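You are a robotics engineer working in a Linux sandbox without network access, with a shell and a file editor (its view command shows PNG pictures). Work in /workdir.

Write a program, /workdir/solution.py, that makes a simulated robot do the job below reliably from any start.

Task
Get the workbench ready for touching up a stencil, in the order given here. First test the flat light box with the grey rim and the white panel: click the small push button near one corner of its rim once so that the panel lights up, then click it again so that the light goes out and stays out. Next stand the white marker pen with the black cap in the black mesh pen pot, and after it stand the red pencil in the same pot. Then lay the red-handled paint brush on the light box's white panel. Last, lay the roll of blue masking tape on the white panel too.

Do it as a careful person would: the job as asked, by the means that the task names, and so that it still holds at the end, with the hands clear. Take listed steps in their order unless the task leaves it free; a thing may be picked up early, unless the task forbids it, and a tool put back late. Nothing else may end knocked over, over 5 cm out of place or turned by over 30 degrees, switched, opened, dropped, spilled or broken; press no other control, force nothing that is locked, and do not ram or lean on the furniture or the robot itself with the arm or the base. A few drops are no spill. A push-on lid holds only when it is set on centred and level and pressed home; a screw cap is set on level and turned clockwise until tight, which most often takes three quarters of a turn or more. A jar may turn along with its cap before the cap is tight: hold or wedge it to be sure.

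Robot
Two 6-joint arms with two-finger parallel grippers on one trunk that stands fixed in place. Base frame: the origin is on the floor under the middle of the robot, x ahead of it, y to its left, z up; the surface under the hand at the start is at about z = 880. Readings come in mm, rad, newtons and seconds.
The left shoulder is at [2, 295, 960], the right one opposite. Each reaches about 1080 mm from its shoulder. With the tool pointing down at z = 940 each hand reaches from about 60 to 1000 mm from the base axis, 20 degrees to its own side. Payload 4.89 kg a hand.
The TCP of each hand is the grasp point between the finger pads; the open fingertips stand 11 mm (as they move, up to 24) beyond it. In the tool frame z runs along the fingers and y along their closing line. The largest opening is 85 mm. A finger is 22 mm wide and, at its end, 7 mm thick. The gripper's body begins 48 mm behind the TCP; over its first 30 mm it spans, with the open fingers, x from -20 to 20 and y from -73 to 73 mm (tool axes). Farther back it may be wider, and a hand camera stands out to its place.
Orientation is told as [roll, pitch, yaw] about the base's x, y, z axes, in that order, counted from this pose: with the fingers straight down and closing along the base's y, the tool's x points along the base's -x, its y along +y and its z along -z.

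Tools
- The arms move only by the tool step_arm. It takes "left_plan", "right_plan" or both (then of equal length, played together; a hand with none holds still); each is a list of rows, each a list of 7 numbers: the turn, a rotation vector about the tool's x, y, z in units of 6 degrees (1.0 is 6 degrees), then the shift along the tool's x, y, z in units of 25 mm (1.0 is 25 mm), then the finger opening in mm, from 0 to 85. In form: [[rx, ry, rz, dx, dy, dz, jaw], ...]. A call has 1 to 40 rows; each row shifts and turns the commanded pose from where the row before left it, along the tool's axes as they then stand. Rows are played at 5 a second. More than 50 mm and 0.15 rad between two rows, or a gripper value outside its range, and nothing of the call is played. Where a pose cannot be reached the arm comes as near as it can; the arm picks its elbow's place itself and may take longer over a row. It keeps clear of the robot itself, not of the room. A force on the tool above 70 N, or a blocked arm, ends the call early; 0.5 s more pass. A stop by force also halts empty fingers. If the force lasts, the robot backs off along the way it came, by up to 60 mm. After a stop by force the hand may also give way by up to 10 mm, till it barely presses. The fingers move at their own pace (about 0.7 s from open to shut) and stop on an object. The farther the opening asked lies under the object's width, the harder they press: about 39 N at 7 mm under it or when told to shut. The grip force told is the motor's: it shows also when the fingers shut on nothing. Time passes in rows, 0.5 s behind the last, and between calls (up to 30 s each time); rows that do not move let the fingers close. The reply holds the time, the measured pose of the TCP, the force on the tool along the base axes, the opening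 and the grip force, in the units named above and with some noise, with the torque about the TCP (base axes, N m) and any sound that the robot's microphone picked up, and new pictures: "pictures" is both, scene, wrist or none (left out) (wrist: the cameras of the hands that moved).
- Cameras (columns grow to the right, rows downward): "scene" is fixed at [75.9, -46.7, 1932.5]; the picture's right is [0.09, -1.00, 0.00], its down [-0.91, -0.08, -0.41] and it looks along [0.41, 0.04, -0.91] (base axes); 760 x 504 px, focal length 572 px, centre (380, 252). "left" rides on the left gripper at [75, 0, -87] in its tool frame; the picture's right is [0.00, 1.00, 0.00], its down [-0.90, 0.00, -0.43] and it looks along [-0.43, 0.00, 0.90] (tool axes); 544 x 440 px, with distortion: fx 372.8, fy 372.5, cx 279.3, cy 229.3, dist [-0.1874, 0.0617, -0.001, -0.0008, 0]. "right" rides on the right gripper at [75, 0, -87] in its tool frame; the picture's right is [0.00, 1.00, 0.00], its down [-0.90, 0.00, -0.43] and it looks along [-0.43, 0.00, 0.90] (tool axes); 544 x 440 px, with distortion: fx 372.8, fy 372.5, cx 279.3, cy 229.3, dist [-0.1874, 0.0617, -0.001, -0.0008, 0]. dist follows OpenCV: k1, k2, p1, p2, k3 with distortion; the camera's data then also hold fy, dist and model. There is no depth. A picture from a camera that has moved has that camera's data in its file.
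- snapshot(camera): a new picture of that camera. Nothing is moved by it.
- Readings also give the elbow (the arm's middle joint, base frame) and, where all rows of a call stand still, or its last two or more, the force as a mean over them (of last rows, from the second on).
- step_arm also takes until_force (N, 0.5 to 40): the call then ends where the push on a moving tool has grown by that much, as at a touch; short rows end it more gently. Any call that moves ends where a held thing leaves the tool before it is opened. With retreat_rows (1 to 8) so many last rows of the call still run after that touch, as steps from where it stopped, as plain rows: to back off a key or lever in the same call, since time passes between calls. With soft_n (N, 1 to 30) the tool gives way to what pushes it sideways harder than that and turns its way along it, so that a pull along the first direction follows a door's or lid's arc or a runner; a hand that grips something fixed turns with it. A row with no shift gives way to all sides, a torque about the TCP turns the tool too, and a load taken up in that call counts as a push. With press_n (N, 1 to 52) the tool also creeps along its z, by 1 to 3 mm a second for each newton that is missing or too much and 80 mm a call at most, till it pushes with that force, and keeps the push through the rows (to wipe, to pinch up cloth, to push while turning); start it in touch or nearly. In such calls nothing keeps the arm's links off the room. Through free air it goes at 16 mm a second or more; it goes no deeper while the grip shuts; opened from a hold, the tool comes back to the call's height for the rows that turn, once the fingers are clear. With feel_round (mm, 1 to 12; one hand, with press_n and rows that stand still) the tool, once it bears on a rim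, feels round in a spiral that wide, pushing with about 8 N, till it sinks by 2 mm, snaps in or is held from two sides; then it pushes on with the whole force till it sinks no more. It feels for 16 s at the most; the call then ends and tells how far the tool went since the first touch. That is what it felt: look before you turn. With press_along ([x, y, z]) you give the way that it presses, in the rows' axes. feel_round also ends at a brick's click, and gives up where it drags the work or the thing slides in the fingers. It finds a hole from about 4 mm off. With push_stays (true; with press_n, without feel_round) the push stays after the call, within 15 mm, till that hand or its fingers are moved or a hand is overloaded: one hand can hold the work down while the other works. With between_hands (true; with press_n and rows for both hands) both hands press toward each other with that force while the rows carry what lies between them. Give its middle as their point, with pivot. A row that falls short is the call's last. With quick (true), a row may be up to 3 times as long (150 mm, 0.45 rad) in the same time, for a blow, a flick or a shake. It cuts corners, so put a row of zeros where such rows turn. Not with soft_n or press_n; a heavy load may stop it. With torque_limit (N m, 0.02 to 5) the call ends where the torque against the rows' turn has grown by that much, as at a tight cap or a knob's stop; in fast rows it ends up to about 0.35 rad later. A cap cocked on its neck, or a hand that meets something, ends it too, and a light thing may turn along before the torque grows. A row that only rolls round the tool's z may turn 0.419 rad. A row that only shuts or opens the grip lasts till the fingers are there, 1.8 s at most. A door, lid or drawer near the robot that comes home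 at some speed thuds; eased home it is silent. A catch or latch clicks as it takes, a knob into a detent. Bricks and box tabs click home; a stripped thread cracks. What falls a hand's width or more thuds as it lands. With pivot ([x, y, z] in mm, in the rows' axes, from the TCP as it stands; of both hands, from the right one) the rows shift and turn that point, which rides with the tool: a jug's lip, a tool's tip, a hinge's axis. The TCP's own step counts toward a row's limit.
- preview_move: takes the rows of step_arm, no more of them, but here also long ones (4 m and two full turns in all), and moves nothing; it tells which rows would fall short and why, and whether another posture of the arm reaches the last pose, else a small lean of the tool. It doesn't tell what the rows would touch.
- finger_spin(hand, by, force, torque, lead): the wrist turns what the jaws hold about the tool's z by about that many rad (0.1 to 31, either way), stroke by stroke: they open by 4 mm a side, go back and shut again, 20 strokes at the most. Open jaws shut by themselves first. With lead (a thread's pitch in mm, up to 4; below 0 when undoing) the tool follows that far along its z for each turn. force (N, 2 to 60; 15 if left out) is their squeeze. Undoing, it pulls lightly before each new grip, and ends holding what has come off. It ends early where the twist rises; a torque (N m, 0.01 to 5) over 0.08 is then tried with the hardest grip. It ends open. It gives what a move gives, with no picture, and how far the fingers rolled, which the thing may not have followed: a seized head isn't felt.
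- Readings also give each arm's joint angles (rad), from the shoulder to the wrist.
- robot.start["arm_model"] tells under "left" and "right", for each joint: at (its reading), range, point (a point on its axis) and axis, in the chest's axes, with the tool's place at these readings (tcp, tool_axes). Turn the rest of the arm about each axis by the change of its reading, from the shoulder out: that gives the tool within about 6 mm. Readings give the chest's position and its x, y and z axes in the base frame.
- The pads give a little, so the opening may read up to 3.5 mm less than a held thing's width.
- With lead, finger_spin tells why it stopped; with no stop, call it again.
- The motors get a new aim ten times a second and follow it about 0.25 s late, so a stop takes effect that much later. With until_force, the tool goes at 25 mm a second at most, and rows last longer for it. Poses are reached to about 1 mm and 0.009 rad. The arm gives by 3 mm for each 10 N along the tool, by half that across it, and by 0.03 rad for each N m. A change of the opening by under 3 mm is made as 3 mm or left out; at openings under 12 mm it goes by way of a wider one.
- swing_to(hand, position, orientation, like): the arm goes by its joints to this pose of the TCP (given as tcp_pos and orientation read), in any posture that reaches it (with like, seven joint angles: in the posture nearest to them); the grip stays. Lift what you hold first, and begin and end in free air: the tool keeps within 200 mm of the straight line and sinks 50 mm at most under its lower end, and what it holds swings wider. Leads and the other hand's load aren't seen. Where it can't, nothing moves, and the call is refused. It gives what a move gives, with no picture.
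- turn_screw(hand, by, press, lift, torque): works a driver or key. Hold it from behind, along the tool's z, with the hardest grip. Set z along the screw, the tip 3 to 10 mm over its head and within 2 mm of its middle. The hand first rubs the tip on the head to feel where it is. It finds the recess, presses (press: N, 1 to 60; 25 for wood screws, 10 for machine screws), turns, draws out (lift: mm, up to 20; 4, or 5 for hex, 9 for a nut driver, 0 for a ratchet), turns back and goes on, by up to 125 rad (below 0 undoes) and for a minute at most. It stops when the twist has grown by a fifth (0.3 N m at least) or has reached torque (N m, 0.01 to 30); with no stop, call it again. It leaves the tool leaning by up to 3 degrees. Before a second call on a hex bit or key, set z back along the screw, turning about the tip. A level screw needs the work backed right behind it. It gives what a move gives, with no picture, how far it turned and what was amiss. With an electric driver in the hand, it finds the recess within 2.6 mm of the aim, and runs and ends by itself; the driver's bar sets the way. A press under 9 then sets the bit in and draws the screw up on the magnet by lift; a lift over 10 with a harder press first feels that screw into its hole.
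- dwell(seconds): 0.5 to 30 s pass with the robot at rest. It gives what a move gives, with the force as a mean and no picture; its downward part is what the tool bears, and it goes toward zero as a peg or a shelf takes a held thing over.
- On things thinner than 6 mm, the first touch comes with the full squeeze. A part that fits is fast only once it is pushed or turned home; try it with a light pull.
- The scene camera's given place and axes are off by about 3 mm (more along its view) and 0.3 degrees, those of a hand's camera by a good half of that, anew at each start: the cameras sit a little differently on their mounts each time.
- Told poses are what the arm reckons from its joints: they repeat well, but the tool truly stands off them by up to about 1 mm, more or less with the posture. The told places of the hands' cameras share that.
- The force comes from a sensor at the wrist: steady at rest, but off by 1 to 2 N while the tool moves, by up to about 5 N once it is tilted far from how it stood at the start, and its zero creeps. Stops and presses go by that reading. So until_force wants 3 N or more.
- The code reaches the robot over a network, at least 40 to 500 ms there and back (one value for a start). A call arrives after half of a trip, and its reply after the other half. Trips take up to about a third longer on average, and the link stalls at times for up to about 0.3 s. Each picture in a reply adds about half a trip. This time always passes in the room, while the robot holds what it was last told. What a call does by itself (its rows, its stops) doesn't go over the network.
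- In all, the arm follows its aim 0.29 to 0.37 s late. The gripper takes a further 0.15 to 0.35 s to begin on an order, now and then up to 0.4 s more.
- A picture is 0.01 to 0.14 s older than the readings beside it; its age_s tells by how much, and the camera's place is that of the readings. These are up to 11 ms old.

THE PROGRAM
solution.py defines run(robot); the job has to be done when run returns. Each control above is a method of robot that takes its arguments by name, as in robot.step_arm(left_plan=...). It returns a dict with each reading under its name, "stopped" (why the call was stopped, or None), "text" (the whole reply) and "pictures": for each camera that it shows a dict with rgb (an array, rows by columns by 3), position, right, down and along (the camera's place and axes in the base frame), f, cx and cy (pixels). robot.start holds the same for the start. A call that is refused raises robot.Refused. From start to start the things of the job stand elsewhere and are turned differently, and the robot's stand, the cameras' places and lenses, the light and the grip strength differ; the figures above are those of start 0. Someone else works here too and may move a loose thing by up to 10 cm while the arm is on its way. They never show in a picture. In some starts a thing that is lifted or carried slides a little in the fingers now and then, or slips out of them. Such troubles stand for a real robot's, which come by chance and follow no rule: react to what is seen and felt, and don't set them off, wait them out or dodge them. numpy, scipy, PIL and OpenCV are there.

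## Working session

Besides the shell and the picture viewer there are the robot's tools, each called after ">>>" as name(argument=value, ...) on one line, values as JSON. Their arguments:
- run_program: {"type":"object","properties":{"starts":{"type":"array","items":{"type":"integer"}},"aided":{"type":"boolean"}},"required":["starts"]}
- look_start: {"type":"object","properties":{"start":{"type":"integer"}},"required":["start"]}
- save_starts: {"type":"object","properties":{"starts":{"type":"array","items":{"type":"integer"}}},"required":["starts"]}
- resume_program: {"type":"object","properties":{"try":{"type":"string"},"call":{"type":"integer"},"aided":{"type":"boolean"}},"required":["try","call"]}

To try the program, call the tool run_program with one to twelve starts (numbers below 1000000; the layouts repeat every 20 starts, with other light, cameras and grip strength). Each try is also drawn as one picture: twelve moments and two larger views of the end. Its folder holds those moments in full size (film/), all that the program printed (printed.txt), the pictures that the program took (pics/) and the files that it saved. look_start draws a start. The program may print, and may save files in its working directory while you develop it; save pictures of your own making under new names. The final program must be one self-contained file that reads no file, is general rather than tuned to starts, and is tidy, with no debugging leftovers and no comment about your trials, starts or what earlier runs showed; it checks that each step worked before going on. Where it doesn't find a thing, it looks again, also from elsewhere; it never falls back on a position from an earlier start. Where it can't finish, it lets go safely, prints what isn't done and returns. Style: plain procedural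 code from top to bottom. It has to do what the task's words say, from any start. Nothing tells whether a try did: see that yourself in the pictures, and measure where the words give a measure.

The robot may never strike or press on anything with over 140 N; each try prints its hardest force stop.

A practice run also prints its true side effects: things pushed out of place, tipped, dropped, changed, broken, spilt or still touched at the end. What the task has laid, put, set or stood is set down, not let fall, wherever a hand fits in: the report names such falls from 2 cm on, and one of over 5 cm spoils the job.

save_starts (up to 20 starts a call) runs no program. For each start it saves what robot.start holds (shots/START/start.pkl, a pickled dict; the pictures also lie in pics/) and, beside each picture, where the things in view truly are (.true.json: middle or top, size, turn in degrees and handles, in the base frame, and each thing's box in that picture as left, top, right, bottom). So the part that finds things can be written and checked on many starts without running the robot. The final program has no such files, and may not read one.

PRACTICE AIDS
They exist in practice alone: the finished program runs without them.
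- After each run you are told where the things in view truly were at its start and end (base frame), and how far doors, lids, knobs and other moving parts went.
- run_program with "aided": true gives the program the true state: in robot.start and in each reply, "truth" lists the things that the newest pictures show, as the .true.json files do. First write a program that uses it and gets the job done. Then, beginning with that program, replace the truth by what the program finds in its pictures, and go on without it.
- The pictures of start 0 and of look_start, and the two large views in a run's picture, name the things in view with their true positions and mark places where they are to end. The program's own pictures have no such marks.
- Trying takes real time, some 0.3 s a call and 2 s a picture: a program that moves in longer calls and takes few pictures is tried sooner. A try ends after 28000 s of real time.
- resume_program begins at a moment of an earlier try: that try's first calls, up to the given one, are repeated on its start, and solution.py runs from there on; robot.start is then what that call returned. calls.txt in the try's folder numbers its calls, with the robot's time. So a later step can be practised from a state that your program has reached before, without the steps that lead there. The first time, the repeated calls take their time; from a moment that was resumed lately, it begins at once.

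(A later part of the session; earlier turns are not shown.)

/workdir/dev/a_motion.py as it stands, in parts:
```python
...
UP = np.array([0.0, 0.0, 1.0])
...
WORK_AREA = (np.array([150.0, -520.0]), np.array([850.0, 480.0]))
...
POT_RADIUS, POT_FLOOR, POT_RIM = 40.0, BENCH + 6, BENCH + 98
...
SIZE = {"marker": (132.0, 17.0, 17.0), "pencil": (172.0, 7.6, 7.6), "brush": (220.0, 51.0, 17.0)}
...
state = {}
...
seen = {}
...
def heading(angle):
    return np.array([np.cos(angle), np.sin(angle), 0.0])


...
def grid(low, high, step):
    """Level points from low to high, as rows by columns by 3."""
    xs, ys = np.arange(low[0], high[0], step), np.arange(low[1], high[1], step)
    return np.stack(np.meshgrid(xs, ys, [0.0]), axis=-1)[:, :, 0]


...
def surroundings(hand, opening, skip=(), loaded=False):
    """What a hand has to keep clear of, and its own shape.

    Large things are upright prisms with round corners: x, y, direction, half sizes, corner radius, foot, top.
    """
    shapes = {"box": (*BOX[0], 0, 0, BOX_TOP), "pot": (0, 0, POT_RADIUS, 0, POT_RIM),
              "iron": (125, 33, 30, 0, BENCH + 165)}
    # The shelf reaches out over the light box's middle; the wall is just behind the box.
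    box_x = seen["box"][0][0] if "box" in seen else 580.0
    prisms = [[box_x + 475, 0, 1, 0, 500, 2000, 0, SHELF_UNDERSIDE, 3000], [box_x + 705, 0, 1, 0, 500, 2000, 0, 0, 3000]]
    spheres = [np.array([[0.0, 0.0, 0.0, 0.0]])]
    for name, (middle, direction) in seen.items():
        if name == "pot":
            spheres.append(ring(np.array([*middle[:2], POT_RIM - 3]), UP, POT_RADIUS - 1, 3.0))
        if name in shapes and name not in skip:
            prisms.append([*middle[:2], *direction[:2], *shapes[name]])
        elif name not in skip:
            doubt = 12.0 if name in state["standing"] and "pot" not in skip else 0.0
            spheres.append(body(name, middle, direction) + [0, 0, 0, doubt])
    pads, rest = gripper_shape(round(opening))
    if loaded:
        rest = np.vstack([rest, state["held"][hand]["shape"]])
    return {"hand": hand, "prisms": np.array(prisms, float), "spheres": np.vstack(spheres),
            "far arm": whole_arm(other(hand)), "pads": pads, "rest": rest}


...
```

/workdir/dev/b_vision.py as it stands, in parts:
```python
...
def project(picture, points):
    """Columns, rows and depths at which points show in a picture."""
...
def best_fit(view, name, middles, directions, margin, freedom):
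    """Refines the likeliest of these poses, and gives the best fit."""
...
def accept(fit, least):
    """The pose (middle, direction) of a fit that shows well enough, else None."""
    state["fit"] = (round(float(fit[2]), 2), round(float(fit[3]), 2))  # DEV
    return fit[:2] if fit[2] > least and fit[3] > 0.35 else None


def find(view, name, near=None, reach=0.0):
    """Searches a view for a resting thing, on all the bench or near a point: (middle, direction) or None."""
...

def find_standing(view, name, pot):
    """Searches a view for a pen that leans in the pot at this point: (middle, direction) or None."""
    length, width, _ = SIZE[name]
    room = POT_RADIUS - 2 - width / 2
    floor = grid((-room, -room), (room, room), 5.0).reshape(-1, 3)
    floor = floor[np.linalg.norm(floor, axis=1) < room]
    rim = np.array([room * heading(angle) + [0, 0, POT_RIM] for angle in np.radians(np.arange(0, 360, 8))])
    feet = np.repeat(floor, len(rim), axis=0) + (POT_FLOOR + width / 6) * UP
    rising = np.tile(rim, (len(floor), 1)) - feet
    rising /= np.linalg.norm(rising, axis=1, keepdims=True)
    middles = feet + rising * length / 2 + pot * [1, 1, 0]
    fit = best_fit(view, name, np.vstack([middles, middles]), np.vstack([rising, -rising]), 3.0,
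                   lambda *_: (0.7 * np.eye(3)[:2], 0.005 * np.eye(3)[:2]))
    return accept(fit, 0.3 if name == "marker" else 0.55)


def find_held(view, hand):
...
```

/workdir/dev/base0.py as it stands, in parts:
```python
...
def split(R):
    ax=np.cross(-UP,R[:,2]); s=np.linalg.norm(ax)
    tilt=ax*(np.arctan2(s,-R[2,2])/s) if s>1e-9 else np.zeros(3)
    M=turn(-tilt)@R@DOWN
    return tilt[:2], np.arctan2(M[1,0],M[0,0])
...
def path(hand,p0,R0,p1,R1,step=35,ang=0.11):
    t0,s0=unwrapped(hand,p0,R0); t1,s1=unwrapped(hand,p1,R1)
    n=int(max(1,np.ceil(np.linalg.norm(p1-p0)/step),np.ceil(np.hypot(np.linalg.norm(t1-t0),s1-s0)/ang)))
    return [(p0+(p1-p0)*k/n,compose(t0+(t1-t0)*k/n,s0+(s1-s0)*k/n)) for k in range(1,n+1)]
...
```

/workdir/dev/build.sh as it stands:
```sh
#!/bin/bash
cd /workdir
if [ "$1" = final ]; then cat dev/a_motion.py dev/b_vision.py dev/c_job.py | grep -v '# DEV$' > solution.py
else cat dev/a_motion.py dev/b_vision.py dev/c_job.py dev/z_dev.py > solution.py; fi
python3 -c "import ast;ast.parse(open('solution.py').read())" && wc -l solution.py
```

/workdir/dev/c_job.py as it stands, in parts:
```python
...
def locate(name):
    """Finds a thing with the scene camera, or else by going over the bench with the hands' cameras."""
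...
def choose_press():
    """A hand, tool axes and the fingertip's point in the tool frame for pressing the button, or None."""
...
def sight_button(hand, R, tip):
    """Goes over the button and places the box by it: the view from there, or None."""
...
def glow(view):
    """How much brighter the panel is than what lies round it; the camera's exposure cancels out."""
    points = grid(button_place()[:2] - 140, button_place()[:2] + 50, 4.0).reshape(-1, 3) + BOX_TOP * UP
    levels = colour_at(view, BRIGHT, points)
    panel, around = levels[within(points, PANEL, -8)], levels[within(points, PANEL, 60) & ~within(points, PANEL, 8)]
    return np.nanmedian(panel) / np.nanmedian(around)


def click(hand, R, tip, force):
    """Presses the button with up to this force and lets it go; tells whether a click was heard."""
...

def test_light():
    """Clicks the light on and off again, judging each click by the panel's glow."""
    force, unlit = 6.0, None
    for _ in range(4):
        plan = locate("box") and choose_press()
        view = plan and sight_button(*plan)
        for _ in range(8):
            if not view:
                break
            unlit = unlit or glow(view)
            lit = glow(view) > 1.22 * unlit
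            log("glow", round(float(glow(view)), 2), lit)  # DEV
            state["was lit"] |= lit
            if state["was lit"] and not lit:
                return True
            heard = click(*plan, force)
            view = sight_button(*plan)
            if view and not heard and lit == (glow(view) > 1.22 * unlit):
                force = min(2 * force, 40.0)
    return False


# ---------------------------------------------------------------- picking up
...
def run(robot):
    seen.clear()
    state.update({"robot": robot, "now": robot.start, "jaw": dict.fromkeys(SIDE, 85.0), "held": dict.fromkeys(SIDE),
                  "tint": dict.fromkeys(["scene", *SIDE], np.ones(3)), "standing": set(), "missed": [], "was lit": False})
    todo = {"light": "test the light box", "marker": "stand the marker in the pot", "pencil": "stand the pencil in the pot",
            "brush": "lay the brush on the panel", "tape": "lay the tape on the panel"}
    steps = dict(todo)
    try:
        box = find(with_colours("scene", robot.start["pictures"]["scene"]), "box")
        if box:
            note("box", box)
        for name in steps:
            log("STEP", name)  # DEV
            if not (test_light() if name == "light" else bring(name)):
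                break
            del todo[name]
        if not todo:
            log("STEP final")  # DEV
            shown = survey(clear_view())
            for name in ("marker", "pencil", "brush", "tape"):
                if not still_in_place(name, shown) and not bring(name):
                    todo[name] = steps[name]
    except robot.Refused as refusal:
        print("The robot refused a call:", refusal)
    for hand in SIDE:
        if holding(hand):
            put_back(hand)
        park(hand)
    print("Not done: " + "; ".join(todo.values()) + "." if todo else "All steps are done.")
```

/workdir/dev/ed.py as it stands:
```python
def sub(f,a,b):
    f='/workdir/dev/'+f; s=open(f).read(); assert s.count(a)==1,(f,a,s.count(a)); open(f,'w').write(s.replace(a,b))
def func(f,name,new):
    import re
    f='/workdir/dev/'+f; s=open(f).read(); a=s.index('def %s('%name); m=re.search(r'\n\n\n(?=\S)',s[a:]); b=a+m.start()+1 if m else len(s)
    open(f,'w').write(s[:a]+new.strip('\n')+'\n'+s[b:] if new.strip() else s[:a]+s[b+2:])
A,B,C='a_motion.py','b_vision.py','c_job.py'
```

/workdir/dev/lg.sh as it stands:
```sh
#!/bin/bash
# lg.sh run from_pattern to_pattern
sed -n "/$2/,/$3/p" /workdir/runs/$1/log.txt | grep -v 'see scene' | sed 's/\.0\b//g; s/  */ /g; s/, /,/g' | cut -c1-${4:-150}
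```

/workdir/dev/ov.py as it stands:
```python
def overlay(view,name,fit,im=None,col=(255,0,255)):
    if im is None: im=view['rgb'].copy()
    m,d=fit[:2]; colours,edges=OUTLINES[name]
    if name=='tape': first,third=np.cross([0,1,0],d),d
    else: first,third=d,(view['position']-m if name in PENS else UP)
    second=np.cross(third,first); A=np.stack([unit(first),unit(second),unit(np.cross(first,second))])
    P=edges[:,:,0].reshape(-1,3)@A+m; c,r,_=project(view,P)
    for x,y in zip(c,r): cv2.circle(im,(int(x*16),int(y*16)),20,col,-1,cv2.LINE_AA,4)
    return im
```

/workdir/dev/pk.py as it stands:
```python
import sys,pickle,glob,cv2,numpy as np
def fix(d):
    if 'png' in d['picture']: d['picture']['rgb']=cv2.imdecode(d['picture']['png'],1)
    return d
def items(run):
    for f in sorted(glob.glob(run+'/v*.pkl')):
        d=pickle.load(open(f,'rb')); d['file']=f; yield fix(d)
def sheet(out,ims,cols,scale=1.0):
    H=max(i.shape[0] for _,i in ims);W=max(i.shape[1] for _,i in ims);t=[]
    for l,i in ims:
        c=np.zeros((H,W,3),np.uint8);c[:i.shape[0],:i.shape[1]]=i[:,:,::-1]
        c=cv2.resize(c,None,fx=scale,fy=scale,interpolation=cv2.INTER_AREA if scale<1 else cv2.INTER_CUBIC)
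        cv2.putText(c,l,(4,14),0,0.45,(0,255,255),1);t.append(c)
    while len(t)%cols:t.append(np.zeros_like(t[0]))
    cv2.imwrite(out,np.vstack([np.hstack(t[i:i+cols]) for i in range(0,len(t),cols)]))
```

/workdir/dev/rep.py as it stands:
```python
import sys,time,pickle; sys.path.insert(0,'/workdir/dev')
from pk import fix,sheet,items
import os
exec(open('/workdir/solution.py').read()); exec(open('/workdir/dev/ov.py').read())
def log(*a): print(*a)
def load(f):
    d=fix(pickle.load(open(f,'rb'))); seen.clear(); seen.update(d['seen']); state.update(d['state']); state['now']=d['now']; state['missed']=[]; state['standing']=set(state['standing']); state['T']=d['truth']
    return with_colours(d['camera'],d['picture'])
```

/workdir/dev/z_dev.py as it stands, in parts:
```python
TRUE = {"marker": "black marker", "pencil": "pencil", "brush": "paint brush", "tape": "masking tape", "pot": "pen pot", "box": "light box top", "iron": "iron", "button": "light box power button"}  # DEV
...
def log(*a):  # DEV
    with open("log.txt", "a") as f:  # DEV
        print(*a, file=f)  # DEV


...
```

```bash
cd /workdir && cat > dev/odd.sh <<'E'
#!/bin/bash
# odd.sh RUN : unusual lines
for d in /workdir/runs/$1_*; do echo "== $(basename $d) pics $(grep -c ^PIC $d/log.txt) grasps $(grep -c ^grasp $d/log.txt) in: $(grep '^in ' $d/log.txt | awk '{printf "%s ", $2}') laid: $(grep '^laid' $d/log.txt | awk '{printf "%s ", $3}') glow: $(grep '^glow' $d/log.txt | awk '{printf "%s ", $2}')"
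grep -nE "LOST|thud|None *$|None None|route .* None" $d/log.txt | grep -vE 'see scene iron' | cut -c1-120 | head -${2:-6}; done
E
chmod +x dev/odd.sh; dev/odd.sh 013; dev/lg.sh 013_start38 'STEP marker' 'STEP brush' 150 | grep -v route | head -130
```

```text
== 013_start20 pics 34 grasps 9 in: -2.3 -5.9  laid: -0.7 -3.1  glow: 1.73 2.51 1.73 
== 013_start21 pics 34 grasps 9 in: 3.8 -3.2  laid: -0.3 -3.4  glow: 1.67 2.44 1.61 
== 013_start23 pics 34 grasps 9 in: 2.0 -0.9  laid: -0.6 1.2  glow: 1.72 2.59 1.71 
220:    see scene pot  (0.39, 1.0) None 
222:    see any marker standing (0.81, 0.22) None 
223:    see any pencil standing (0.81, 0.22) None 
== 013_start25 pics 34 grasps 9 in: 3.9 0.2  laid: -0.0 -4.5  glow: 1.66 2.59 1.67 
== 013_start26 pics 38 grasps 12 in: -0.1 -5.3  laid: -0.3 1.1  glow: 1.73 2.59 1.73 
161:    see right brush low (0.14, 0.39) None 
== 013_start27 pics 34 grasps 9 in: 6.4 -4.2  laid: 0.0 2.9  glow: 1.83 2.72 1.87 
== 013_start28 pics 34 grasps 9 in: -1.1 -6.3  laid: -0.0 -3.1  glow: 1.81 2.84 1.8 
== 013_start29 pics 34 grasps 9 in: -5.8 -2.1  laid: -0.6 4.3  glow: 1.75 2.76 1.72 
== 013_start30 pics 34 grasps 9 in: -3.5 -1.6  laid: -0.1 1.7  glow: 1.69 2.52 1.69 
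== 013_start31 pics 38 grasps 12 in: -1.6 -7.7  laid: -0.6 0.5  glow: 1.69 2.79 1.7 
111:    see right pencil low None None 
== 013_start33 pics 43 grasps 13 in: -0.8 -3.3  laid: 0.2 6.1  glow: 1.79 2.66 1.79 
90:    see scene pencil  None None 
98:    see scene pencil  None None 
115:    see right pencil low None None 
188:LOST brush
== 013_start38 pics 56 grasps 9 in: -2.6 -2.3  laid: -0.4 4.3  glow: 1.71 2.34 1.72 
86:    see any marker standing (0.23, 1.0) None 
101:    see any marker standing (0.24, 1.0) None 
157:    see any marker standing (0.29, 1.0) None 
186:    see any marker standing (0.29, 1.0) None 
201:    see any marker standing (0.3, 1.0) None 
236:    see any marker standing (0.29, 1.0) None 
STEP marker
 t46 l [ 422.2 344.4 1132.5] err [ 2.2 -0.6 2.5] F [0.1,-0.5,0.3] jaw 0 20.2 
 t47 l [ 419.8 345.1 1129.3] err [-0.2 0.1 -0.7] F [0.6,-0.1,0.6] jaw 0 19.7 
PIC 5 scene
grasp marker right [393.5 4.2 907.2] [-0.34 -0. -0.94] [-0.94 -0. 0.34] 37
 t54 r [ 427.5 3.8 1000.1] err [-0.2 -0.4 -1.1] F [-0.1,-0.5,-0.5] jaw 36.9 0.1 
PIC 6 right
 see right marker (0.88,1) ([351,5,888],[1,0,0]) ERR [-1. -0. 0.] tilt 90/90
 see right pencil (0.78,0.63) ([356,-146,884],[-0,1,0]) ERR [-2. -2. -0.] tilt 0/90
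grasp marker right [392.7 5.2 907.2] [-0.34 -0. -0.94] [-0.94 -0. 0.34] 37
 t57 r [ 427.2 6. 1001.5] err [0.3 0.7 0.3] F [0,-0.7,-1] jaw 36.9 0.1 
 t62 r [395.3 4.7 914.7] err [-0.1 -0.5 -0. ] F [-0.1,-0.1,-0.2] jaw 36.9 0.1 
PIC 7 right
 see right marker low (0.77,0.94) ([351,5,888],[1,0.01,0]) ERR [-1. 0. 0.] tilt 90/90
 t64 r [393.1 5.4 907.3] err [0.4 0.2 0.1] F [-0.1,-0.3,-0.3] jaw 36.9 0 
 t66 r [393. 5.4 907.2] err [-0.1 0. -0.1] F [-0.1,-0.3,-0.2] jaw 16.7 25.1 
 t69 r [392.4 5.4 936.5] err [-0.6 0. -0.7] F [0.1,-0.3,-1.2] jaw 16.7 25.9 
PIC 8 right
SPY lifted marker (array([ 3.1,-0. ,0.9]),90)
release (array([293.45274903,71.37146413,995.68766491]),np.float64(10.486136983936245))
 t74 r [ 294.3 70.6 1120.6] err [ 0.8 -0.8 -0.1] F [0.9,0.2,-1.6] jaw 16.7 25.8 
 t79 l [ 336.8 226.3 1240.8] err [-0.2 -0.3 0.3] F [-0.1,-0.8,-0.3] jaw 85.2 0 
PIC 9 left
 see left pot (0.86,1) ([290,72,880],[1,0,0]) ERR [-1. 0.] tilt 0/90
 see left marker held (0.81,0.61) ([305,72,1074],[0.29,0,0.96]) ERR [ 1. 2. -3.] tilt 12/17
release (array([283.14643799,71.5293421 ,995.84422095]),np.float64(11.63863862549118))
 t81 r [ 282.7 71.5 1121. ] err [-0.4 -0. 0.2] F [0.3,0.3,-1.9] jaw 16.7 26.1 
 t86 r [ 283.2 71.5 1026.1] err [ 0.1 -0. 0.3] F [0.4,0,-1.8] jaw 16.7 25.8 
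 t92 r [283.6 71.2 993.2] err [ 0.5 -0.3 19.4] F [0.4,-0.3,-0.8] jaw 16.7 26 stopped in row 25 (right hand): the force on the tool changed by as much 
 t94 r [283.6 71.2 993.2] err [0. 0. 0.] F [0.6,0,-1.6] jaw 16.7 25.8 
PIC 10 left
in -2.6 [ 0. -1. 0.] [0.72 0.6 ]
 t96 r [283.6 71.1 993.3] err [ 0. -0.1 0.1] F [0.5,-0.2,-1.5] jaw 39.1 0 
 t98 r [ 221.4 71.6 1025.5] err [-0. 0.7 0.1] F [0.2,0.1,-1.7] jaw 39.1 0 
 t103 l [ 420.2 345. 1129.6] err [ 0.2 0. -0.4] F [0.6,0,0.2] jaw 85.2 0.1 
 t107 r [ 421.9 -345. 1129. ] err [ 1.9 0. -1. ] F [0.6,-0.4,-0.9] jaw 39.1 0.1 
 t108 r [ 420.5 -345.4 1129.7] err [ 0.5 -0.4 -0.3] F [0.1,-0.5,-0.6] jaw 39.1 0.1 
PIC 11 scene
 see any marker standing (0.23,1) None 
 t112 l [ 237.3 73.3 1150.8] err [-0.3 0.8 0.9] F [1,0.5,0.2] jaw 85.2 0.1 
PIC 12 left
 see any marker standing (0.35,1) ([298,71,945],[0.5,0.02,0.86]) ERR [ 8. -1. -4.] tilt 0/30
STEP pencil
 t115 l [ 419.8 345.5 1130. ] err [-0.2 0.5 0. ] F [0.9,0.3,0.2] jaw 85.2 0 
PIC 13 scene
 see any marker standing (0.24,1) None 
grasp pencil right [ 356.6 -204.7 907.2] [-0. 0.5 -0.87] [-0. 0.87 0.5 ] 27.6
 t124 r [ 356.2 -255.7 993.6] err [-0.6 -1. -0.2] F [-0.1,-1.3,-1.2] jaw 27.9 0.1 
PIC 14 right
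 see right pencil (0.93,0.95) ([357,-142,884],[0.01,1,0]) ERR [-1. 2. -0.] tilt 0/90
 see right brush (0.83,0.72) ([232,-220,888],[0.02,-1,0]) ERR [-1. 0. 0.] tilt 0/90
grasp pencil right [ 356.1 -200.6 907.2] [ 0. 0.5 -0.87] [0.01 0.87 0.5 ] 27.6
 t126 r [ 355.6 -250.4 994.7] err [-0. 0.2 0.9] F [0.6,-1.2,-1.2] jaw 27.9 0.1 
 t131 r [ 355.7 -203.9 914.1] err [-0.3 0.7 -0. ] F [0.5,-1.2,-0.7] jaw 27.9 0.1 
PIC 15 right
 see right pencil low (0.86,0.95) ([357,-143,884],[0.01,1,0]) ERR [-1. 1. -0.] tilt 0/90
 t134 r [ 355.8 -200.6 907.1] err [-0.3 -0. -0.1] F [0.1,-1.2,-0.9] jaw 27.9 0 
 t135 r [ 356. -200.5 905.9] err [0.2 0.1 3.8] F [0,-1.1,-0.1] jaw 28.5 0.4 stopped in row 5 (right hand): the force on the tool changed by as much as
 t136 r [ 356. -200.5 905.9] err [ 0. 0. -0.6] F [0.1,-1,-0.5] jaw 28.5 0 
 t139 r [ 356.1 -200.8 906.9] err [ 0.1 -0.3 1. ] F [0.3,-1.3,0] jaw 7.8 26.1 
 t142 r [ 355.9 -200.1 936.3] err [-0.2 0.7 -0.6] F [0.2,-0.6,-1.2] jaw 7.8 25.6 
PIC 16 right
SPY lifted pencil (array([-2.3,0.6,-1.1]),0)
release (array([ 296.45142116,52.19041173,1032.26846926]),np.float64(3.87724921305844))
 t148 r [ 297.4 51.6 1183.3] err [ 0.9 -0.6 1. ] F [0.2,0.4,-1.1] jaw 7.8 25.6 
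 t153 l [ 331.6 228.6 1240.7] err [0.1 0.2 0.2] F [-0.2,0.3,-0.1] jaw 85.2 0 
PIC 17 left
 see left pot (0.83,1) ([289,73,880],[1,0,0]) ERR [-2. 1.] tilt 0/90
 see left pencil held (0.71,0.84) ([305,47,1124],[-0.18,0.1,-0.98]) ERR [-2. -0. -0.] tilt 78/12
release (array([ 298.64298643,90.34588442,1029.34705664]),np.float64(5.783536133850117))
 t157 r [ 298.4 90. 1179.7] err [-0.2 -0.3 0.4] F [0.2,-0.2,-1.8] jaw 7.8 25.6 
PIC 18 left
 see left pot (0.83,1) ([289,73,880],[1,0,0]) ERR [-2. 1.] tilt 0/90
 see left pencil held (0.54,0.68) ([307,89,1120],[-0.21,-0,-0.98]) ERR [-2. -1. -0.] tilt 78/12
release (array([ 297.67549755,91.26267313,1030.25032359]),np.float64(5.783533911868474))
 t160 r [ 297.5 91.4 1179.7] err [-0.2 0.1 -0.6] F [0.3,0,-1.4] jaw 7.8 25.7 
 t166 r [ 297.8 91.2 1059.3] err [ 0.1 -0.1 -1. ] F [0.6,0.3,-1] jaw 7.8 25.8 
 t171 r [ 297.9 91.6 1028. ] err [ 0.2 0.3 19.7] F [0.2,0.1,-0.3] jaw 7.8 26.1 stopped in row 24 (right hand): the force on the tool changed by as muc
 t173 r [ 297.9 91.5 1028. ] err [ 0. -0.1 0. ] F [0.1,0.3,-0.9] jaw 7.8 25.4 
PIC 19 left
in -2.3 [1. 0. 0.] [0.89 0.56]
 t176 r [ 297.8 91.5 1028.1] err [-0.1 0. 0.1] F [0.2,0.4,-0.7] jaw 30.1 0.1 
 t178 r [ 246. 90.8 1074.7] err [-0.3 -0.5 -0.8] F [0.6,0.1,-1.4] jaw 30.1 0 
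 t182 l [ 419.9 345.2 1130. ] err [-0.1 0.2 0. ] F [0.1,0.5,0] jaw 85.2 0.1 
 t186 r [ 417.9 -345. 1131.7] err [-2.1 0. 1.7] F [0.1,0,-0.5] jaw 30.1 0 
 t187 r [ 420.3 -345.1 1129.9] err [ 0.3 -0.1 -0.1] F [-0.4,0.4,-0.6] jaw 30.1 0.2 
PIC 20 scene
 see any pencil standing (0.64,1) ([313,74,957],[-0.55,0.16,-0.82]) ERR [ 5. -1. 1.] tilt 56/35
STEP brush
```

```bash
cd /workdir && cat > dev/crop.py <<'E'
# crop.py out half scale cols run:n[:thing] ...   crops round a thing's true place
exec(open('/workdir/dev/rep.py').read())
out,half,scale,cols=sys.argv[1],int(sys.argv[2]),float(sys.argv[3]),int(sys.argv[4]); ims=[]
for a in sys.argv[5:]:
    run,n,*th=a.split(':'); v=load('/workdir/runs/%s/v%03d.pkl'%(run,int(n))); th=th[0] if th else 'pot'
    t=state['T'].get(TRUE.get(th,'')); P=np.array(t['centre'],float) if t else seen[th][0] if th in seen else None
    im=v['rgb']
    if P is not None:
        c,r,_=project(v,P[None]); h=half if im.shape[1]<700 else half//2
        im=cv2.resize(cv2.getRectSubPix(im,(2*h,2*h),(float(c[0]),float(r[0]))),(2*half,2*half),interpolation=cv2.INTER_CUBIC)
    ims.append((a[4:],im))
sheet(out,ims,cols,scale)
E
python3 dev/crop.py /tmp/o.png 100 2 4 013_start38:11 013_start38:12 013_start38:20 013_start38:33 013_start21:19 013_start21:34 013_start33:12:pencil 013_start23:33; grep -nE "PIC|standing" runs/013_start21/log.txt | sed -n '18,32p' | cut -c1-140;  dev/lg.sh 013_start33 'STEP pencil' 'STEP tape' 140 | grep -E "PIC|see|grasp|LOST|stopped"; sed -n 86,104p runs/013_start33/log.txt | cut -c1-140
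```

```text
117:PIC 16 left
125:PIC 17 left
133:PIC 18 scene
134:    see any pencil standing (0.67, 1.0) ([436.0, -8.0, 962.0], [0.45, -0.17, 0.88]) ERR [-12.   7.  -6.] tilt 76/29
136:PIC 19 scene
142:    see any marker standing (0.84, 1.0) ([438.0, 18.0, 947.0], [0.48, 0.14, 0.86]) ERR [-9.  4. -3.] tilt 18/30
143:    see any pencil standing (0.66, 1.0) ([436.0, -8.0, 962.0], [0.45, -0.17, 0.88]) ERR [-12.   7.  -6.] tilt 76/29
148:PIC 20 right
153:PIC 21 right
158:PIC 22 right
162:PIC 23 right
167:PIC 24 scene
172:    see any marker standing (0.82, 1.0) ([438.0, 18.0, 947.0], [0.48, 0.14, 0.86]) ERR [-10.   4.  -3.] tilt 18/30
173:    see any pencil standing (0.62, 1.0) ([438.0, -8.0, 961.0], [0.48, -0.17, 0.86]) ERR [-10.   7.  -7.] tilt 76/30
176:PIC 25 right
PIC 12 scene
 see any marker standing (0.74,1) ([439,53,945],[0.53,0.06,0.84]) ERR [-9. -8. -3.] tilt 20/32
PIC 13 scene
 see any marker standing (0.74,1) ([439,53,945],[0.53,0.06,0.85]) ERR [-9. -8. -3.] tilt 20/32
PIC 14 right
 see right pencil (0.97,1) ([399,-350,884],[-1,-0.08,0]) ERR [ 1. 1. -0.] tilt 0/90
grasp pencil right [ 457. -345.6 907.2] [-0.5 -0.04 -0.87] [-0.86 -0.07 0.5 ] 27.6
PIC 15 right
 see right pencil (0.72,1) ([398,-350,884],[-1,-0.08,0]) ERR [-0. 1. -0.] tilt 0/90
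grasp pencil right [ 456. -345.8 907.2] [-0.5 -0.04 -0.87] [-0.86 -0.07 0.5 ] 27.6
PIC 16 right
 see right pencil low None None 
PIC 17 right
 see right pencil (0.94,0.95) ([380,-290,884],[-1,-0.03,0]) ERR [-1. 0. -0.] tilt 54/90
grasp pencil right [ 438.2 -288. 907.2] [-0.5 -0.02 -0.87] [-0.87 -0.03 0.5 ] 27.6
PIC 18 right
 see right pencil (0.88,1) ([380,-290,884],[-1,-0.03,0]) ERR [-1. 0. -0.] tilt 54/90
 see right brush (0.96,0.39) ([339,-101,888],[0.01,1,0]) ERR [-1. -1. 0.] tilt 0/90
grasp pencil right [ 438.3 -288.4 907.2] [-0.5 -0.01 -0.87] [-0.87 -0.02 0.5 ] 27.6
PIC 19 right
 see right pencil low (0.95,0.95) ([381,-290,884],[-1,-0.03,0]) ERR [ 0. 0. -0.] tilt 54/90
 t133 r [ 438. -288.8 905.8] err [0.5 0.1 3.8] F [-1.2,1,0.9] jaw 27.6 0 stopped in row 5 (right hand): the force on the tool changed by as 
PIC 20 right
PIC 21 left
 see left pot (0.54,1) ([430,63,880],[1,0,0]) ERR [0. 3.] tilt 0/90
 see left pencil held (1,0.74) ([445,78,1119],[-0.21,-0,-0.98]) ERR [-2. -1. -2.] tilt 83/12
 t165 r [ 439.9 80.5 1029.6] err [ 0.8 -0.2 18.7] F [1.4,-2,1.4] jaw 7.6 40.2 stopped in row 25 (right hand): the force on the tool changed 
PIC 22 left
PIC 23 scene
 see any pencil standing (0.72,1) ([446,65,958],[-0.58,-0,-0.82]) ERR [ 1. -6. 2.] tilt 64/35
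PIC 24 scene
 see any marker standing (0.73,1) ([440,52,945],[0.53,0.07,0.84]) ERR [-8. -8. -3.] tilt 20/32
 see any pencil standing (0.72,1) ([446,65,958],[-0.58,-0.01,-0.82]) ERR [ 1. -6. 2.] tilt 64/35
grasp brush right [339.4 -68.9 901.9] [-0. -0. -1.] [ 0.01 1. -0. ] 71
PIC 25 right
 see right brush (0.96,1) ([339,-99,888],[0.01,1,0]) ERR [-1. 1. 0.] tilt 0/90
grasp brush right [339.4 -67.5 901.9] [-0. -0. -1.] [ 0.01 1. -0. ] 71
PIC 26 right
 see right brush low (0.8,0.78) ([339,-101,888],[0.01,1,0]) ERR [-1. -1. 0.] tilt 0/90
PIC 27 right
 t201 r [ 448.1 -108.1 942.8] err [-173.3 63.7 -17.4] F [0.3,-0.3,-0.2] jaw 40.1 0.3 stopped in row 6 (right hand): the held thing left the 
LOST brush
PIC 28 scene
 see any marker standing (0.72,1) ([440,52,945],[0.53,0.07,0.85]) ERR [-8. -9. -3.] tilt 20/32
 see any pencil standing (0.72,1) ([446,65,958],[-0.58,-0,-0.82]) ERR [ 1. -6. 2.] tilt 64/35
grasp brush right [371.5 -90.4 901.9] [-0. -0. -1.] [-0.03 1. 0. ] 71
PIC 29 right
 see right brush (0.95,1) ([375,-114,888],[-0.02,1,0]) ERR [-0. 1. 0.] tilt 0/90
grasp brush right [373.8 -81.8 901.9] [-0. -0. -1.] [-0.02 1. 0. ] 71
PIC 30 right
 see right brush low (0.82,0.78) ([375,-115,888],[-0.02,1,0]) ERR [-0. -0. 0.] tilt 0/90
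PIC 31 right
PIC 32 right
 t235 r [ 621.4 -171.5 925. ] err [ 0.7 -0.2 10.2] F [-0.3,-0.5,-0.6] jaw 51.1 39.4 stopped in row 20 (right hand): the force on the tool ch
PIC 33 scene
 see any marker standing (0.72,1) ([440,52,945],[0.53,0.07,0.84]) ERR [-8. -8. -3.] tilt 20/32
 see any pencil standing (0.72,1) ([446,65,958],[-0.58,-0,-0.82]) ERR [ 1. -6. 2.] tilt 64/35
PIC 34 right
 see right brush (0.75,1) ([621,-204,910],[0.01,1,0]) ERR [-0. 1. 0.] tilt 0/90
PIC 12 scene
    see scene box  (0.79, 0.97) ([674.0, -166.0, 902.0], [1.0, -0.01, 0.0]) ERR [-6. -6.  0.] tilt None/90
    see scene iron  (0.62, 1.0) ([607.0, 185.0, 900.0], [1.0, -0.0, 0.0]) ERR [ 2. -0.] tilt 0/90
    see scene pot  (0.69, 1.0) ([430.0, 55.0, 880.0], [1.0, 0.0, 0.0]) ERR [-0. -5.] tilt 0/90
    see scene pencil  None None 
    see scene brush  (0.71, 1.0) ([337.0, -106.0, 888.0], [0.0, 1.0, 0.0]) ERR [-3. -6.  0.] tilt 0/90
    see scene tape  (0.72, 1.0) ([321.0, 153.0, 898.0], [0.0, 0.0, 1.0]) ERR [-3. -5. -8.] tilt 14/0
    see any marker standing (0.74, 1.0) ([439.0, 53.0, 945.0], [0.53, 0.06, 0.84]) ERR [-9. -8. -3.] tilt 20/32
PIC 13 scene
    see scene box  (0.79, 0.97) ([674.0, -166.0, 902.0], [1.0, -0.01, 0.0]) ERR [-6. -6.  0.] tilt None/90
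    see scene iron  (0.61, 1.0) ([607.0, 184.0, 900.0], [1.0, -0.01, 0.0]) ERR [ 2. -1.] tilt 0/90
    see scene pot  (0.69, 1.0) ([430.0, 55.0, 880.0], [1.0, 0.0, 0.0]) ERR [-0. -5.] tilt 0/90
    see scene pencil  None None 
    see scene brush  (0.71, 1.0) ([337.0, -106.0, 888.0], [0.0, 1.0, 0.0]) ERR [-3. -6.  0.] tilt 0/90
    see scene tape  (0.72, 1.0) ([321.0, 153.0, 898.0], [0.0, 0.0, 1.0]) ERR [-3. -5. -8.] tilt 14/0
    see any marker standing (0.74, 1.0) ([439.0, 53.0, 945.0], [0.53, 0.06, 0.85]) ERR [-9. -8. -3.] tilt 20/32
   route right 2 83.8 [104, 104] 1120
  t107 r [ 365.8 -355.7 1109.8] err [ 0.7 -0.1 -0.5] F [-0.1, -0.6, 0.2] jaw 85.1 0.1 
PIC 14 right
```

View /tmp/o.png

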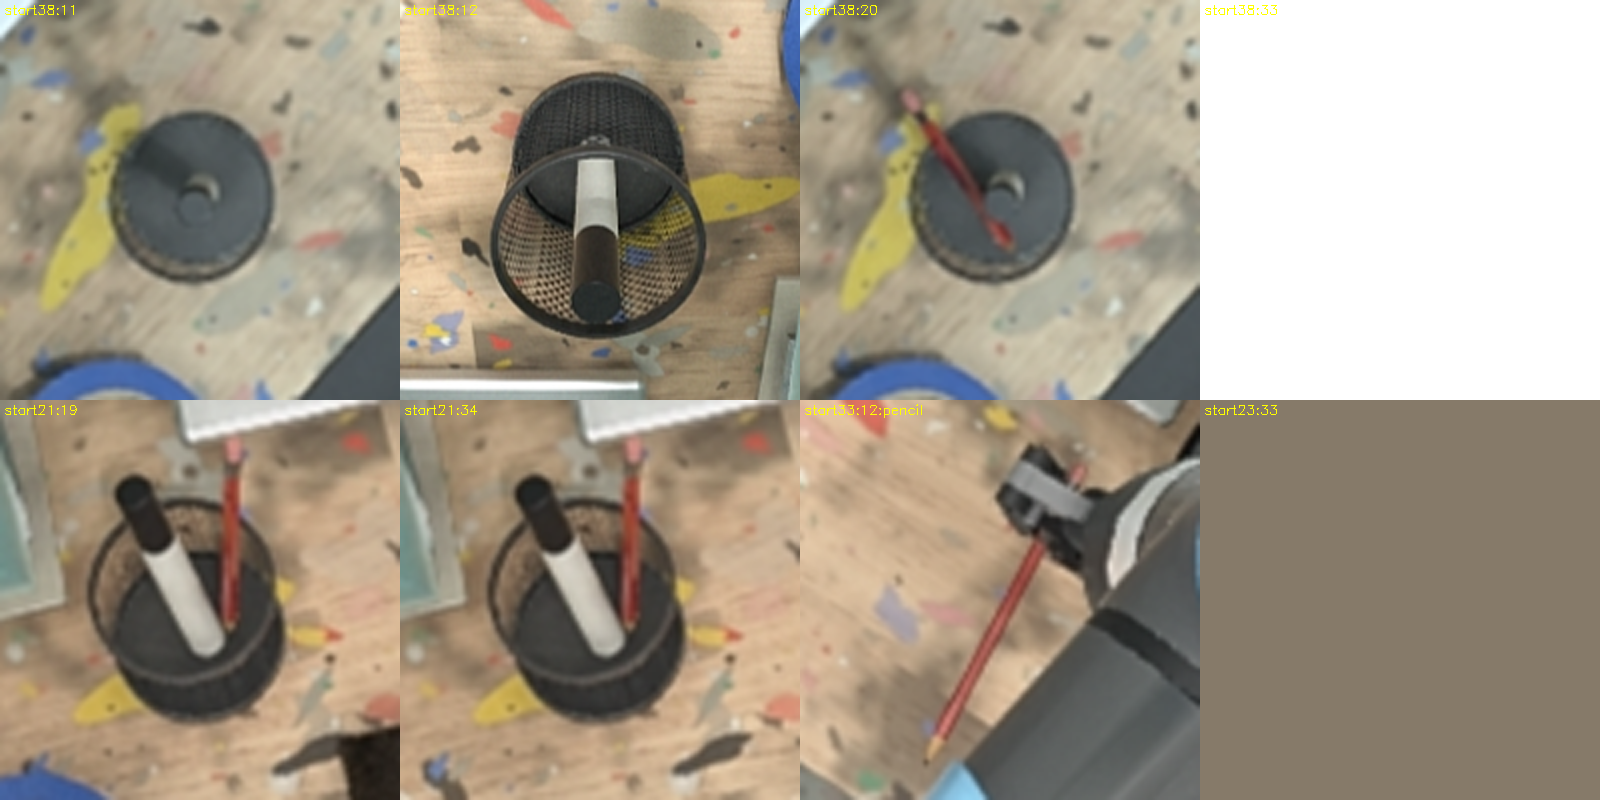

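```bash
cd /workdir && cat > /tmp/e.py <<'E'
import sys; sys.path.insert(0,'/workdir/dev')
from ed import *
func(B,'find_standing','''
def find_standing(view, name, pot):
    """Searches a view for a pen that leans or stands upright in the pot at this point: (middle, direction) or None."""
    length, width, _ = SIZE[name]
    room = POT_RADIUS - 2 - width / 2
    floor = grid((-room, -room), (room, room), 5.0).reshape(-1, 3)
    floor = floor[np.linalg.norm(floor, axis=1) < room]
    rim = np.array([room * heading(angle) for angle in np.radians(np.arange(0, 360, 8))])
    feet = np.vstack([np.repeat(floor, len(rim), axis=0), floor]) + (POT_FLOOR + width / 6) * UP
    rising = np.vstack([np.tile(rim, (len(floor), 1)), floor]) + POT_RIM * UP - feet
    rising /= np.linalg.norm(rising, axis=1, keepdims=True)
    middles = feet + rising * length / 2 + pot * [1, 1, 0]
    fit = best_fit(view, name, np.vstack([middles, middles]), np.vstack([rising, -rising]), 3.0,
                   lambda *_: (0.7 * np.eye(3)[:2], 0.005 * np.eye(3)[:2]))
    return accept(fit, 0.3 if name == "marker" else 0.55)
''')
E
python3 /tmp/e.py && dev/build.sh && cat > /tmp/a.py <<'E'
exec(open('/workdir/dev/rep.py').read())
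import glob
for f in sorted(glob.glob('runs/013_start38/v*.pkl'))[10:]:
    v=load(f)
    if 'pen pot' not in state['T']: continue
    pot=find(v,'pot',seen['pot'][0],130); pf=state['fit']
    if not pot: continue
    fit=find_standing(v,'marker',pot[0])
    print(f[-8:],v['position'][2]>1800 and 'scene' or 'wrist',pf,state['fit'],fit and (fit[0].round(),fit[1].round(2)))
for n in (17,18,34):
    load('runs/013_start21/v%03d.pkl'%n); print(state['T'].get('pencil'),state['T'].get('black marker'))
for d in sorted(glob.glob('runs/01[23]_*')):
    load(sorted(glob.glob(d+'/v*.pkl'))[-1]); T=state['T']
    print(d[-7:],[ (T[k]['foot_top_z'] if k in T else None) for k in ('pencil','black marker')])
E
python3 /tmp/a.py; dev/lg.sh 013_start21 'STEP pencil' 'STEP brush' 150 | tail -22
```

```text
1300 solution.py
v011.pkl scene (0.68, 1.0) (0.23, 1.0) None
v012.pkl wrist (0.81, 1.0) (0.61, 1.0) (array([284.,  71., 955.]), array([-0.02,  0.01,  1.  ]))
v013.pkl scene (0.68, 1.0) (0.24, 1.0) None
v017.pkl wrist (0.83, 1.0) (0.58, 1.0) (array([289.,  80., 955.]), array([-0.01,  0.  ,  1.  ]))
v018.pkl wrist (0.83, 1.0) (0.53, 1.0) (array([289.,  79., 955.]), array([-0.01,  0.02,  1.  ]))
v019.pkl wrist (0.91, 0.56) (0.3, 0.61) None
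v020.pkl scene (0.62, 1.0) (0.29, 1.0) None
v021.pkl scene (0.63, 1.0) (0.29, 1.0) None
v026.pkl scene (0.61, 1.0) (0.29, 1.0) None
v028.pkl scene (0.64, 1.0) (0.3, 1.0) None
v034.pkl scene (0.66, 1.0) (0.29, 1.0) None
v036.pkl scene (0.64, 1.0) (0.29, 1.0) None
v037.pkl scene (0.64, 1.0) (0.29, 1.0) None
v038.pkl wrist (0.74, 1.0) (0.51, 1.0) (array([290.,  67., 955.]), array([-0.02,  0.02,  1.  ]))
v039.pkl wrist (0.78, 1.0) (0.58, 1.0) (array([281.,  70., 955.]), array([0.01, 0.02, 1.  ]))
v040.pkl wrist (0.87, 1.0) (0.51, 1.0) (array([294.,  71., 955.]), array([ 0.01, -0.  ,  1.  ]))
v041.pkl wrist (0.81, 1.0) (0.4, 1.0) (array([283.,  74., 955.]), array([0.01, 0.01, 1.  ]))
v042.pkl scene (0.64, 1.0) (0.28, 1.0) None
v043.pkl scene (0.64, 1.0) (0.28, 1.0) None
v044.pkl wrist (0.82, 0.82) (0.53, 1.0) (array([283.,  64., 955.]), array([ 0.01, -0.01,  1.  ]))
v046.pkl scene (0.64, 1.0) (0.29, 1.0) None
v047.pkl scene (0.64, 1.0) (0.29, 1.0) None
v049.pkl wrist (0.81, 0.82) (0.5, 1.0) (array([283.,  65., 955.]), array([ 0.01, -0.01,  1.  ]))
v051.pkl scene (0.64, 1.0) (0.3, 1.0) None
v052.pkl scene (0.64, 1.0) (0.29, 1.0) None
v054.pkl wrist (0.82, 0.82) (0.51, 1.0) (array([283.,  64., 955.]), array([ 0.01, -0.01,  1.  ]))
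v056.pkl scene (0.64, 1.0) (0.31, 1.0) (array([286.,  62., 947.]), array([ 0.45,  0.13, -0.88]))
{'name': 'pencil', 'centre': [446.0, -15.0, 968.0], 'size': [172.0, 8.0, 8.0], 'yaw': 148.0, 'tilt': 77, 'foot_top_z': [884.0, 1053.0]} {'name': 'black marker', 'centre': [446.0, 14.0, 946.0], 'size': [17.0, 17.0, 124.0], 'yaw': 27.0, 'tilt': 18, 'foot_top_z': [884.0, 1007.0]}
{'name': 'pencil', 'centre': [448.0, -15.0, 968.0], 'size': [172.0, 8.0, 8.0], 'yaw': 147.0, 'tilt': 76, 'foot_top_z': [883.0, 1052.0]} {'name': 'black marker', 'centre': [446.0, 14.0, 946.0], 'size': [17.0, 17.0, 124.0], 'yaw': 27.0, 'tilt': 18, 'foot_top_z': [884.0, 1007.0]}
{'name': 'pencil', 'centre': [448.0, -15.0, 968.0], 'size': [172.0, 8.0, 8.0], 'yaw': 147.0, 'tilt': 76, 'foot_top_z': [883.0, 1052.0]} {'name': 'black marker', 'centre': [446.0, 14.0, 946.0], 'size': [17.0, 17.0, 124.0], 'yaw': 27.0, 'tilt': 18, 'foot_top_z': [884.0, 1007.0]}
start12 [[882.0, 1028.0], [884.0, 1007.0]]
start14 [[883.0, 1027.0], [884.0, 1007.0]]
start15 [[882.0, 1028.0], [884.0, 1007.0]]
start16 [[882.0, 1030.0], [884.0, 1005.0]]
start17 [[883.0, 1029.0], [883.0, 1008.0]]
start19 [[883.0, 1029.0], [884.0, 1006.0]]
_start2 [[882.0, 1028.0], [883.0, 1007.0]]
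_start4 [[882.0, 1030.0], [884.0, 1007.0]]
start20 [[883.0, 1032.0], [884.0, 1006.0]]
start21 [[883.0, 1052.0], [884.0, 1007.0]]
start23 [[882.0, 1028.0], [884.0, 1006.0]]
start25 [[882.0, 1028.0], [883.0, 1007.0]]
start26 [[882.0, 1027.0], [883.0, 1008.0]]
start27 [[883.0, 1033.0], [884.0, 1007.0]]
start28 [[882.0, 1028.0], [883.0, 1007.0]]
start29 [[882.0, 1028.0], [884.0, 1007.0]]
start30 [[882.0, 1030.0], [884.0, 1007.0]]
start31 [[882.0, 1034.0], [883.0, 1006.0]]
start33 [[882.0, 1031.0], [883.0, 1007.0]]
start38 [[883.0, 1029.0], [884.0, 1008.0]]
 t143 r [ 438. -9.5 1179.8] err [-0.6 0.8 0.2] F [0.7,-0.7,0.1] jaw 7.7 24 
 route left 16 38.1 [104,58] 1241
 t147 l [ 432.3 171.1 1240.3] err [ 0.1 -0.6 -0.2] F [-0.5,0.8,0.7] jaw 85.2 0.1 
PIC 16 left
 see left pot (0.74,1) ([431,9,880],[1,0,0]) ERR [ 1. -1.] tilt 0/90
 see left pencil held (0.86,0.74) ([448,-17,1118],[-0.17,0.1,-0.98]) ERR [-0. -3. -1.] tilt 78/11
release (array([ 436.94063491,-9.84503528,1031.98225961]),np.float64(3.759864443915988))
 t150 r [ 437.2 -9.3 1181.5] err [ 0.3 0.5 -0.5] F [1.6,0.2,1] jaw 7.7 23.8 
 t156 r [ 438.3 -10.2 1062.1] err [ 1.4 -0.4 0.1] F [1.1,-0.1,0.5] jaw 7.7 23.8 
 t162 r [ 438. -10.2 1028.8] err [ 1.1 -0.4 18.8] F [1.7,0,1.5] jaw 7.7 23.9 stopped in row 25 (right hand): the force on the tool changed by as much 
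 t164 r [ 438. -10.2 1028.8] err [0. 0. 0.] F [1.6,-0.2,1.1] jaw 7.7 24.1 
PIC 17 left
in -3.2 [-1. 1. 0.] [0.72 0.76]
 t167 r [ 438. -10.2 1028.9] err [0. 0. 0.1] F [1.9,-0.1,1] jaw 30 0.1 
 t169 r [ 390.2 16.8 1072.2] err [-0.1 -0.4 0. ] F [1.6,-0.7,0.7] jaw 30 0 
 route left 16 62.7 [81,104] 1233
 t174 l [ 420.2 345. 1130.4] err [0.2 0. 0.4] F [0.2,-0.9,0.5] jaw 85.2 0.2 
 route right 11 8.8 [38,104] 1130
 t177 r [ 421.3 -345. 1131.5] err [1.3 0. 1.5] F [-0.1,0.7,0.3] jaw 30 0.1 
PIC 18 scene
 see any pencil standing (0.67,1) ([436,-8,962],[0.45,-0.17,0.88]) ERR [-12. 7. -6.] tilt 76/29
STEP brush
```

```bash
cd /workdir && for f in runs/0{07,09,12,13}_*/log.txt; do grep ^glow $f | awk '{a[NR]=$2} END{if(NR>=3) printf "%.2f %.2f\n", a[2]/a[1], a[NR]/a[1]}'; done | python3 -c "
import sys,numpy as np; a=np.loadtxt(sys.stdin); print(len(a),a.min(0),a.max(0))"
cat > /tmp/e.py <<'E'
import sys; sys.path.insert(0,'/workdir/dev')
from ed import *
func(C,'test_light','''
def test_light():
    """Clicks the light on and off again, judging each click by the panel's glow."""
    force, threshold, was_lit = 6.0, None, False
    for _ in range(4):
        plan = locate("box") and choose_press()
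        view = plan and sight_button(*plan)
        for _ in range(6):
            if not view:
                break
            threshold = threshold or 1.15 * glow(view)
            lit = glow(view) > threshold
            log("glow", round(float(glow(view)), 2), lit)  # DEV
            if was_lit and not lit:
                return True
            was_lit = lit
            heard = click(*plan, force)
            view = sight_button(*plan)
            if view and not heard and lit == (glow(view) > threshold):
                force = min(2 * force, 40.0)
    return False
''')
sub(C,', "missed": [], "was lit": False})',', "missed": []})')
sub(A,'''    # The shelf reaches out over the light box's middle; the wall is just behind the box.
    box_x = seen["box"][0][0] if "box" in seen else 580.0
''','''    # The shelf reaches out over the light box's middle and the wall is just behind the box.
    # Until the box is found, the arms keep low over the far half of the bench.
    box_x = seen["box"][0][0] if "box" in seen else np.mean(WORK_AREA, axis=0)[0]
''')
E
python3 /tmp/e.py && dev/build.sh; grep -h -E "start_?[0-9]* |tcp_pos" /dev/null; python3 - <<'E'
import pickle,glob,numpy as np
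P=[]
for f in sorted(glob.glob('/workdir/shots/*/start.pkl')):
    d=pickle.load(open(f,'rb')); P.append(list(d['left_tcp_pos'])+list(d['right_tcp_pos']))
P=np.array(P); print(len(P),P.min(0),P.max(0))
E
```

```text
28 [1.33 0.96] [1.65 1.02]
1301 solution.py
20 [ 343.5   55.4 1199.9  374.1 -351.5 1189.4] [ 512.5  328.5 1290.   514.9  -73.8 1283. ]
```

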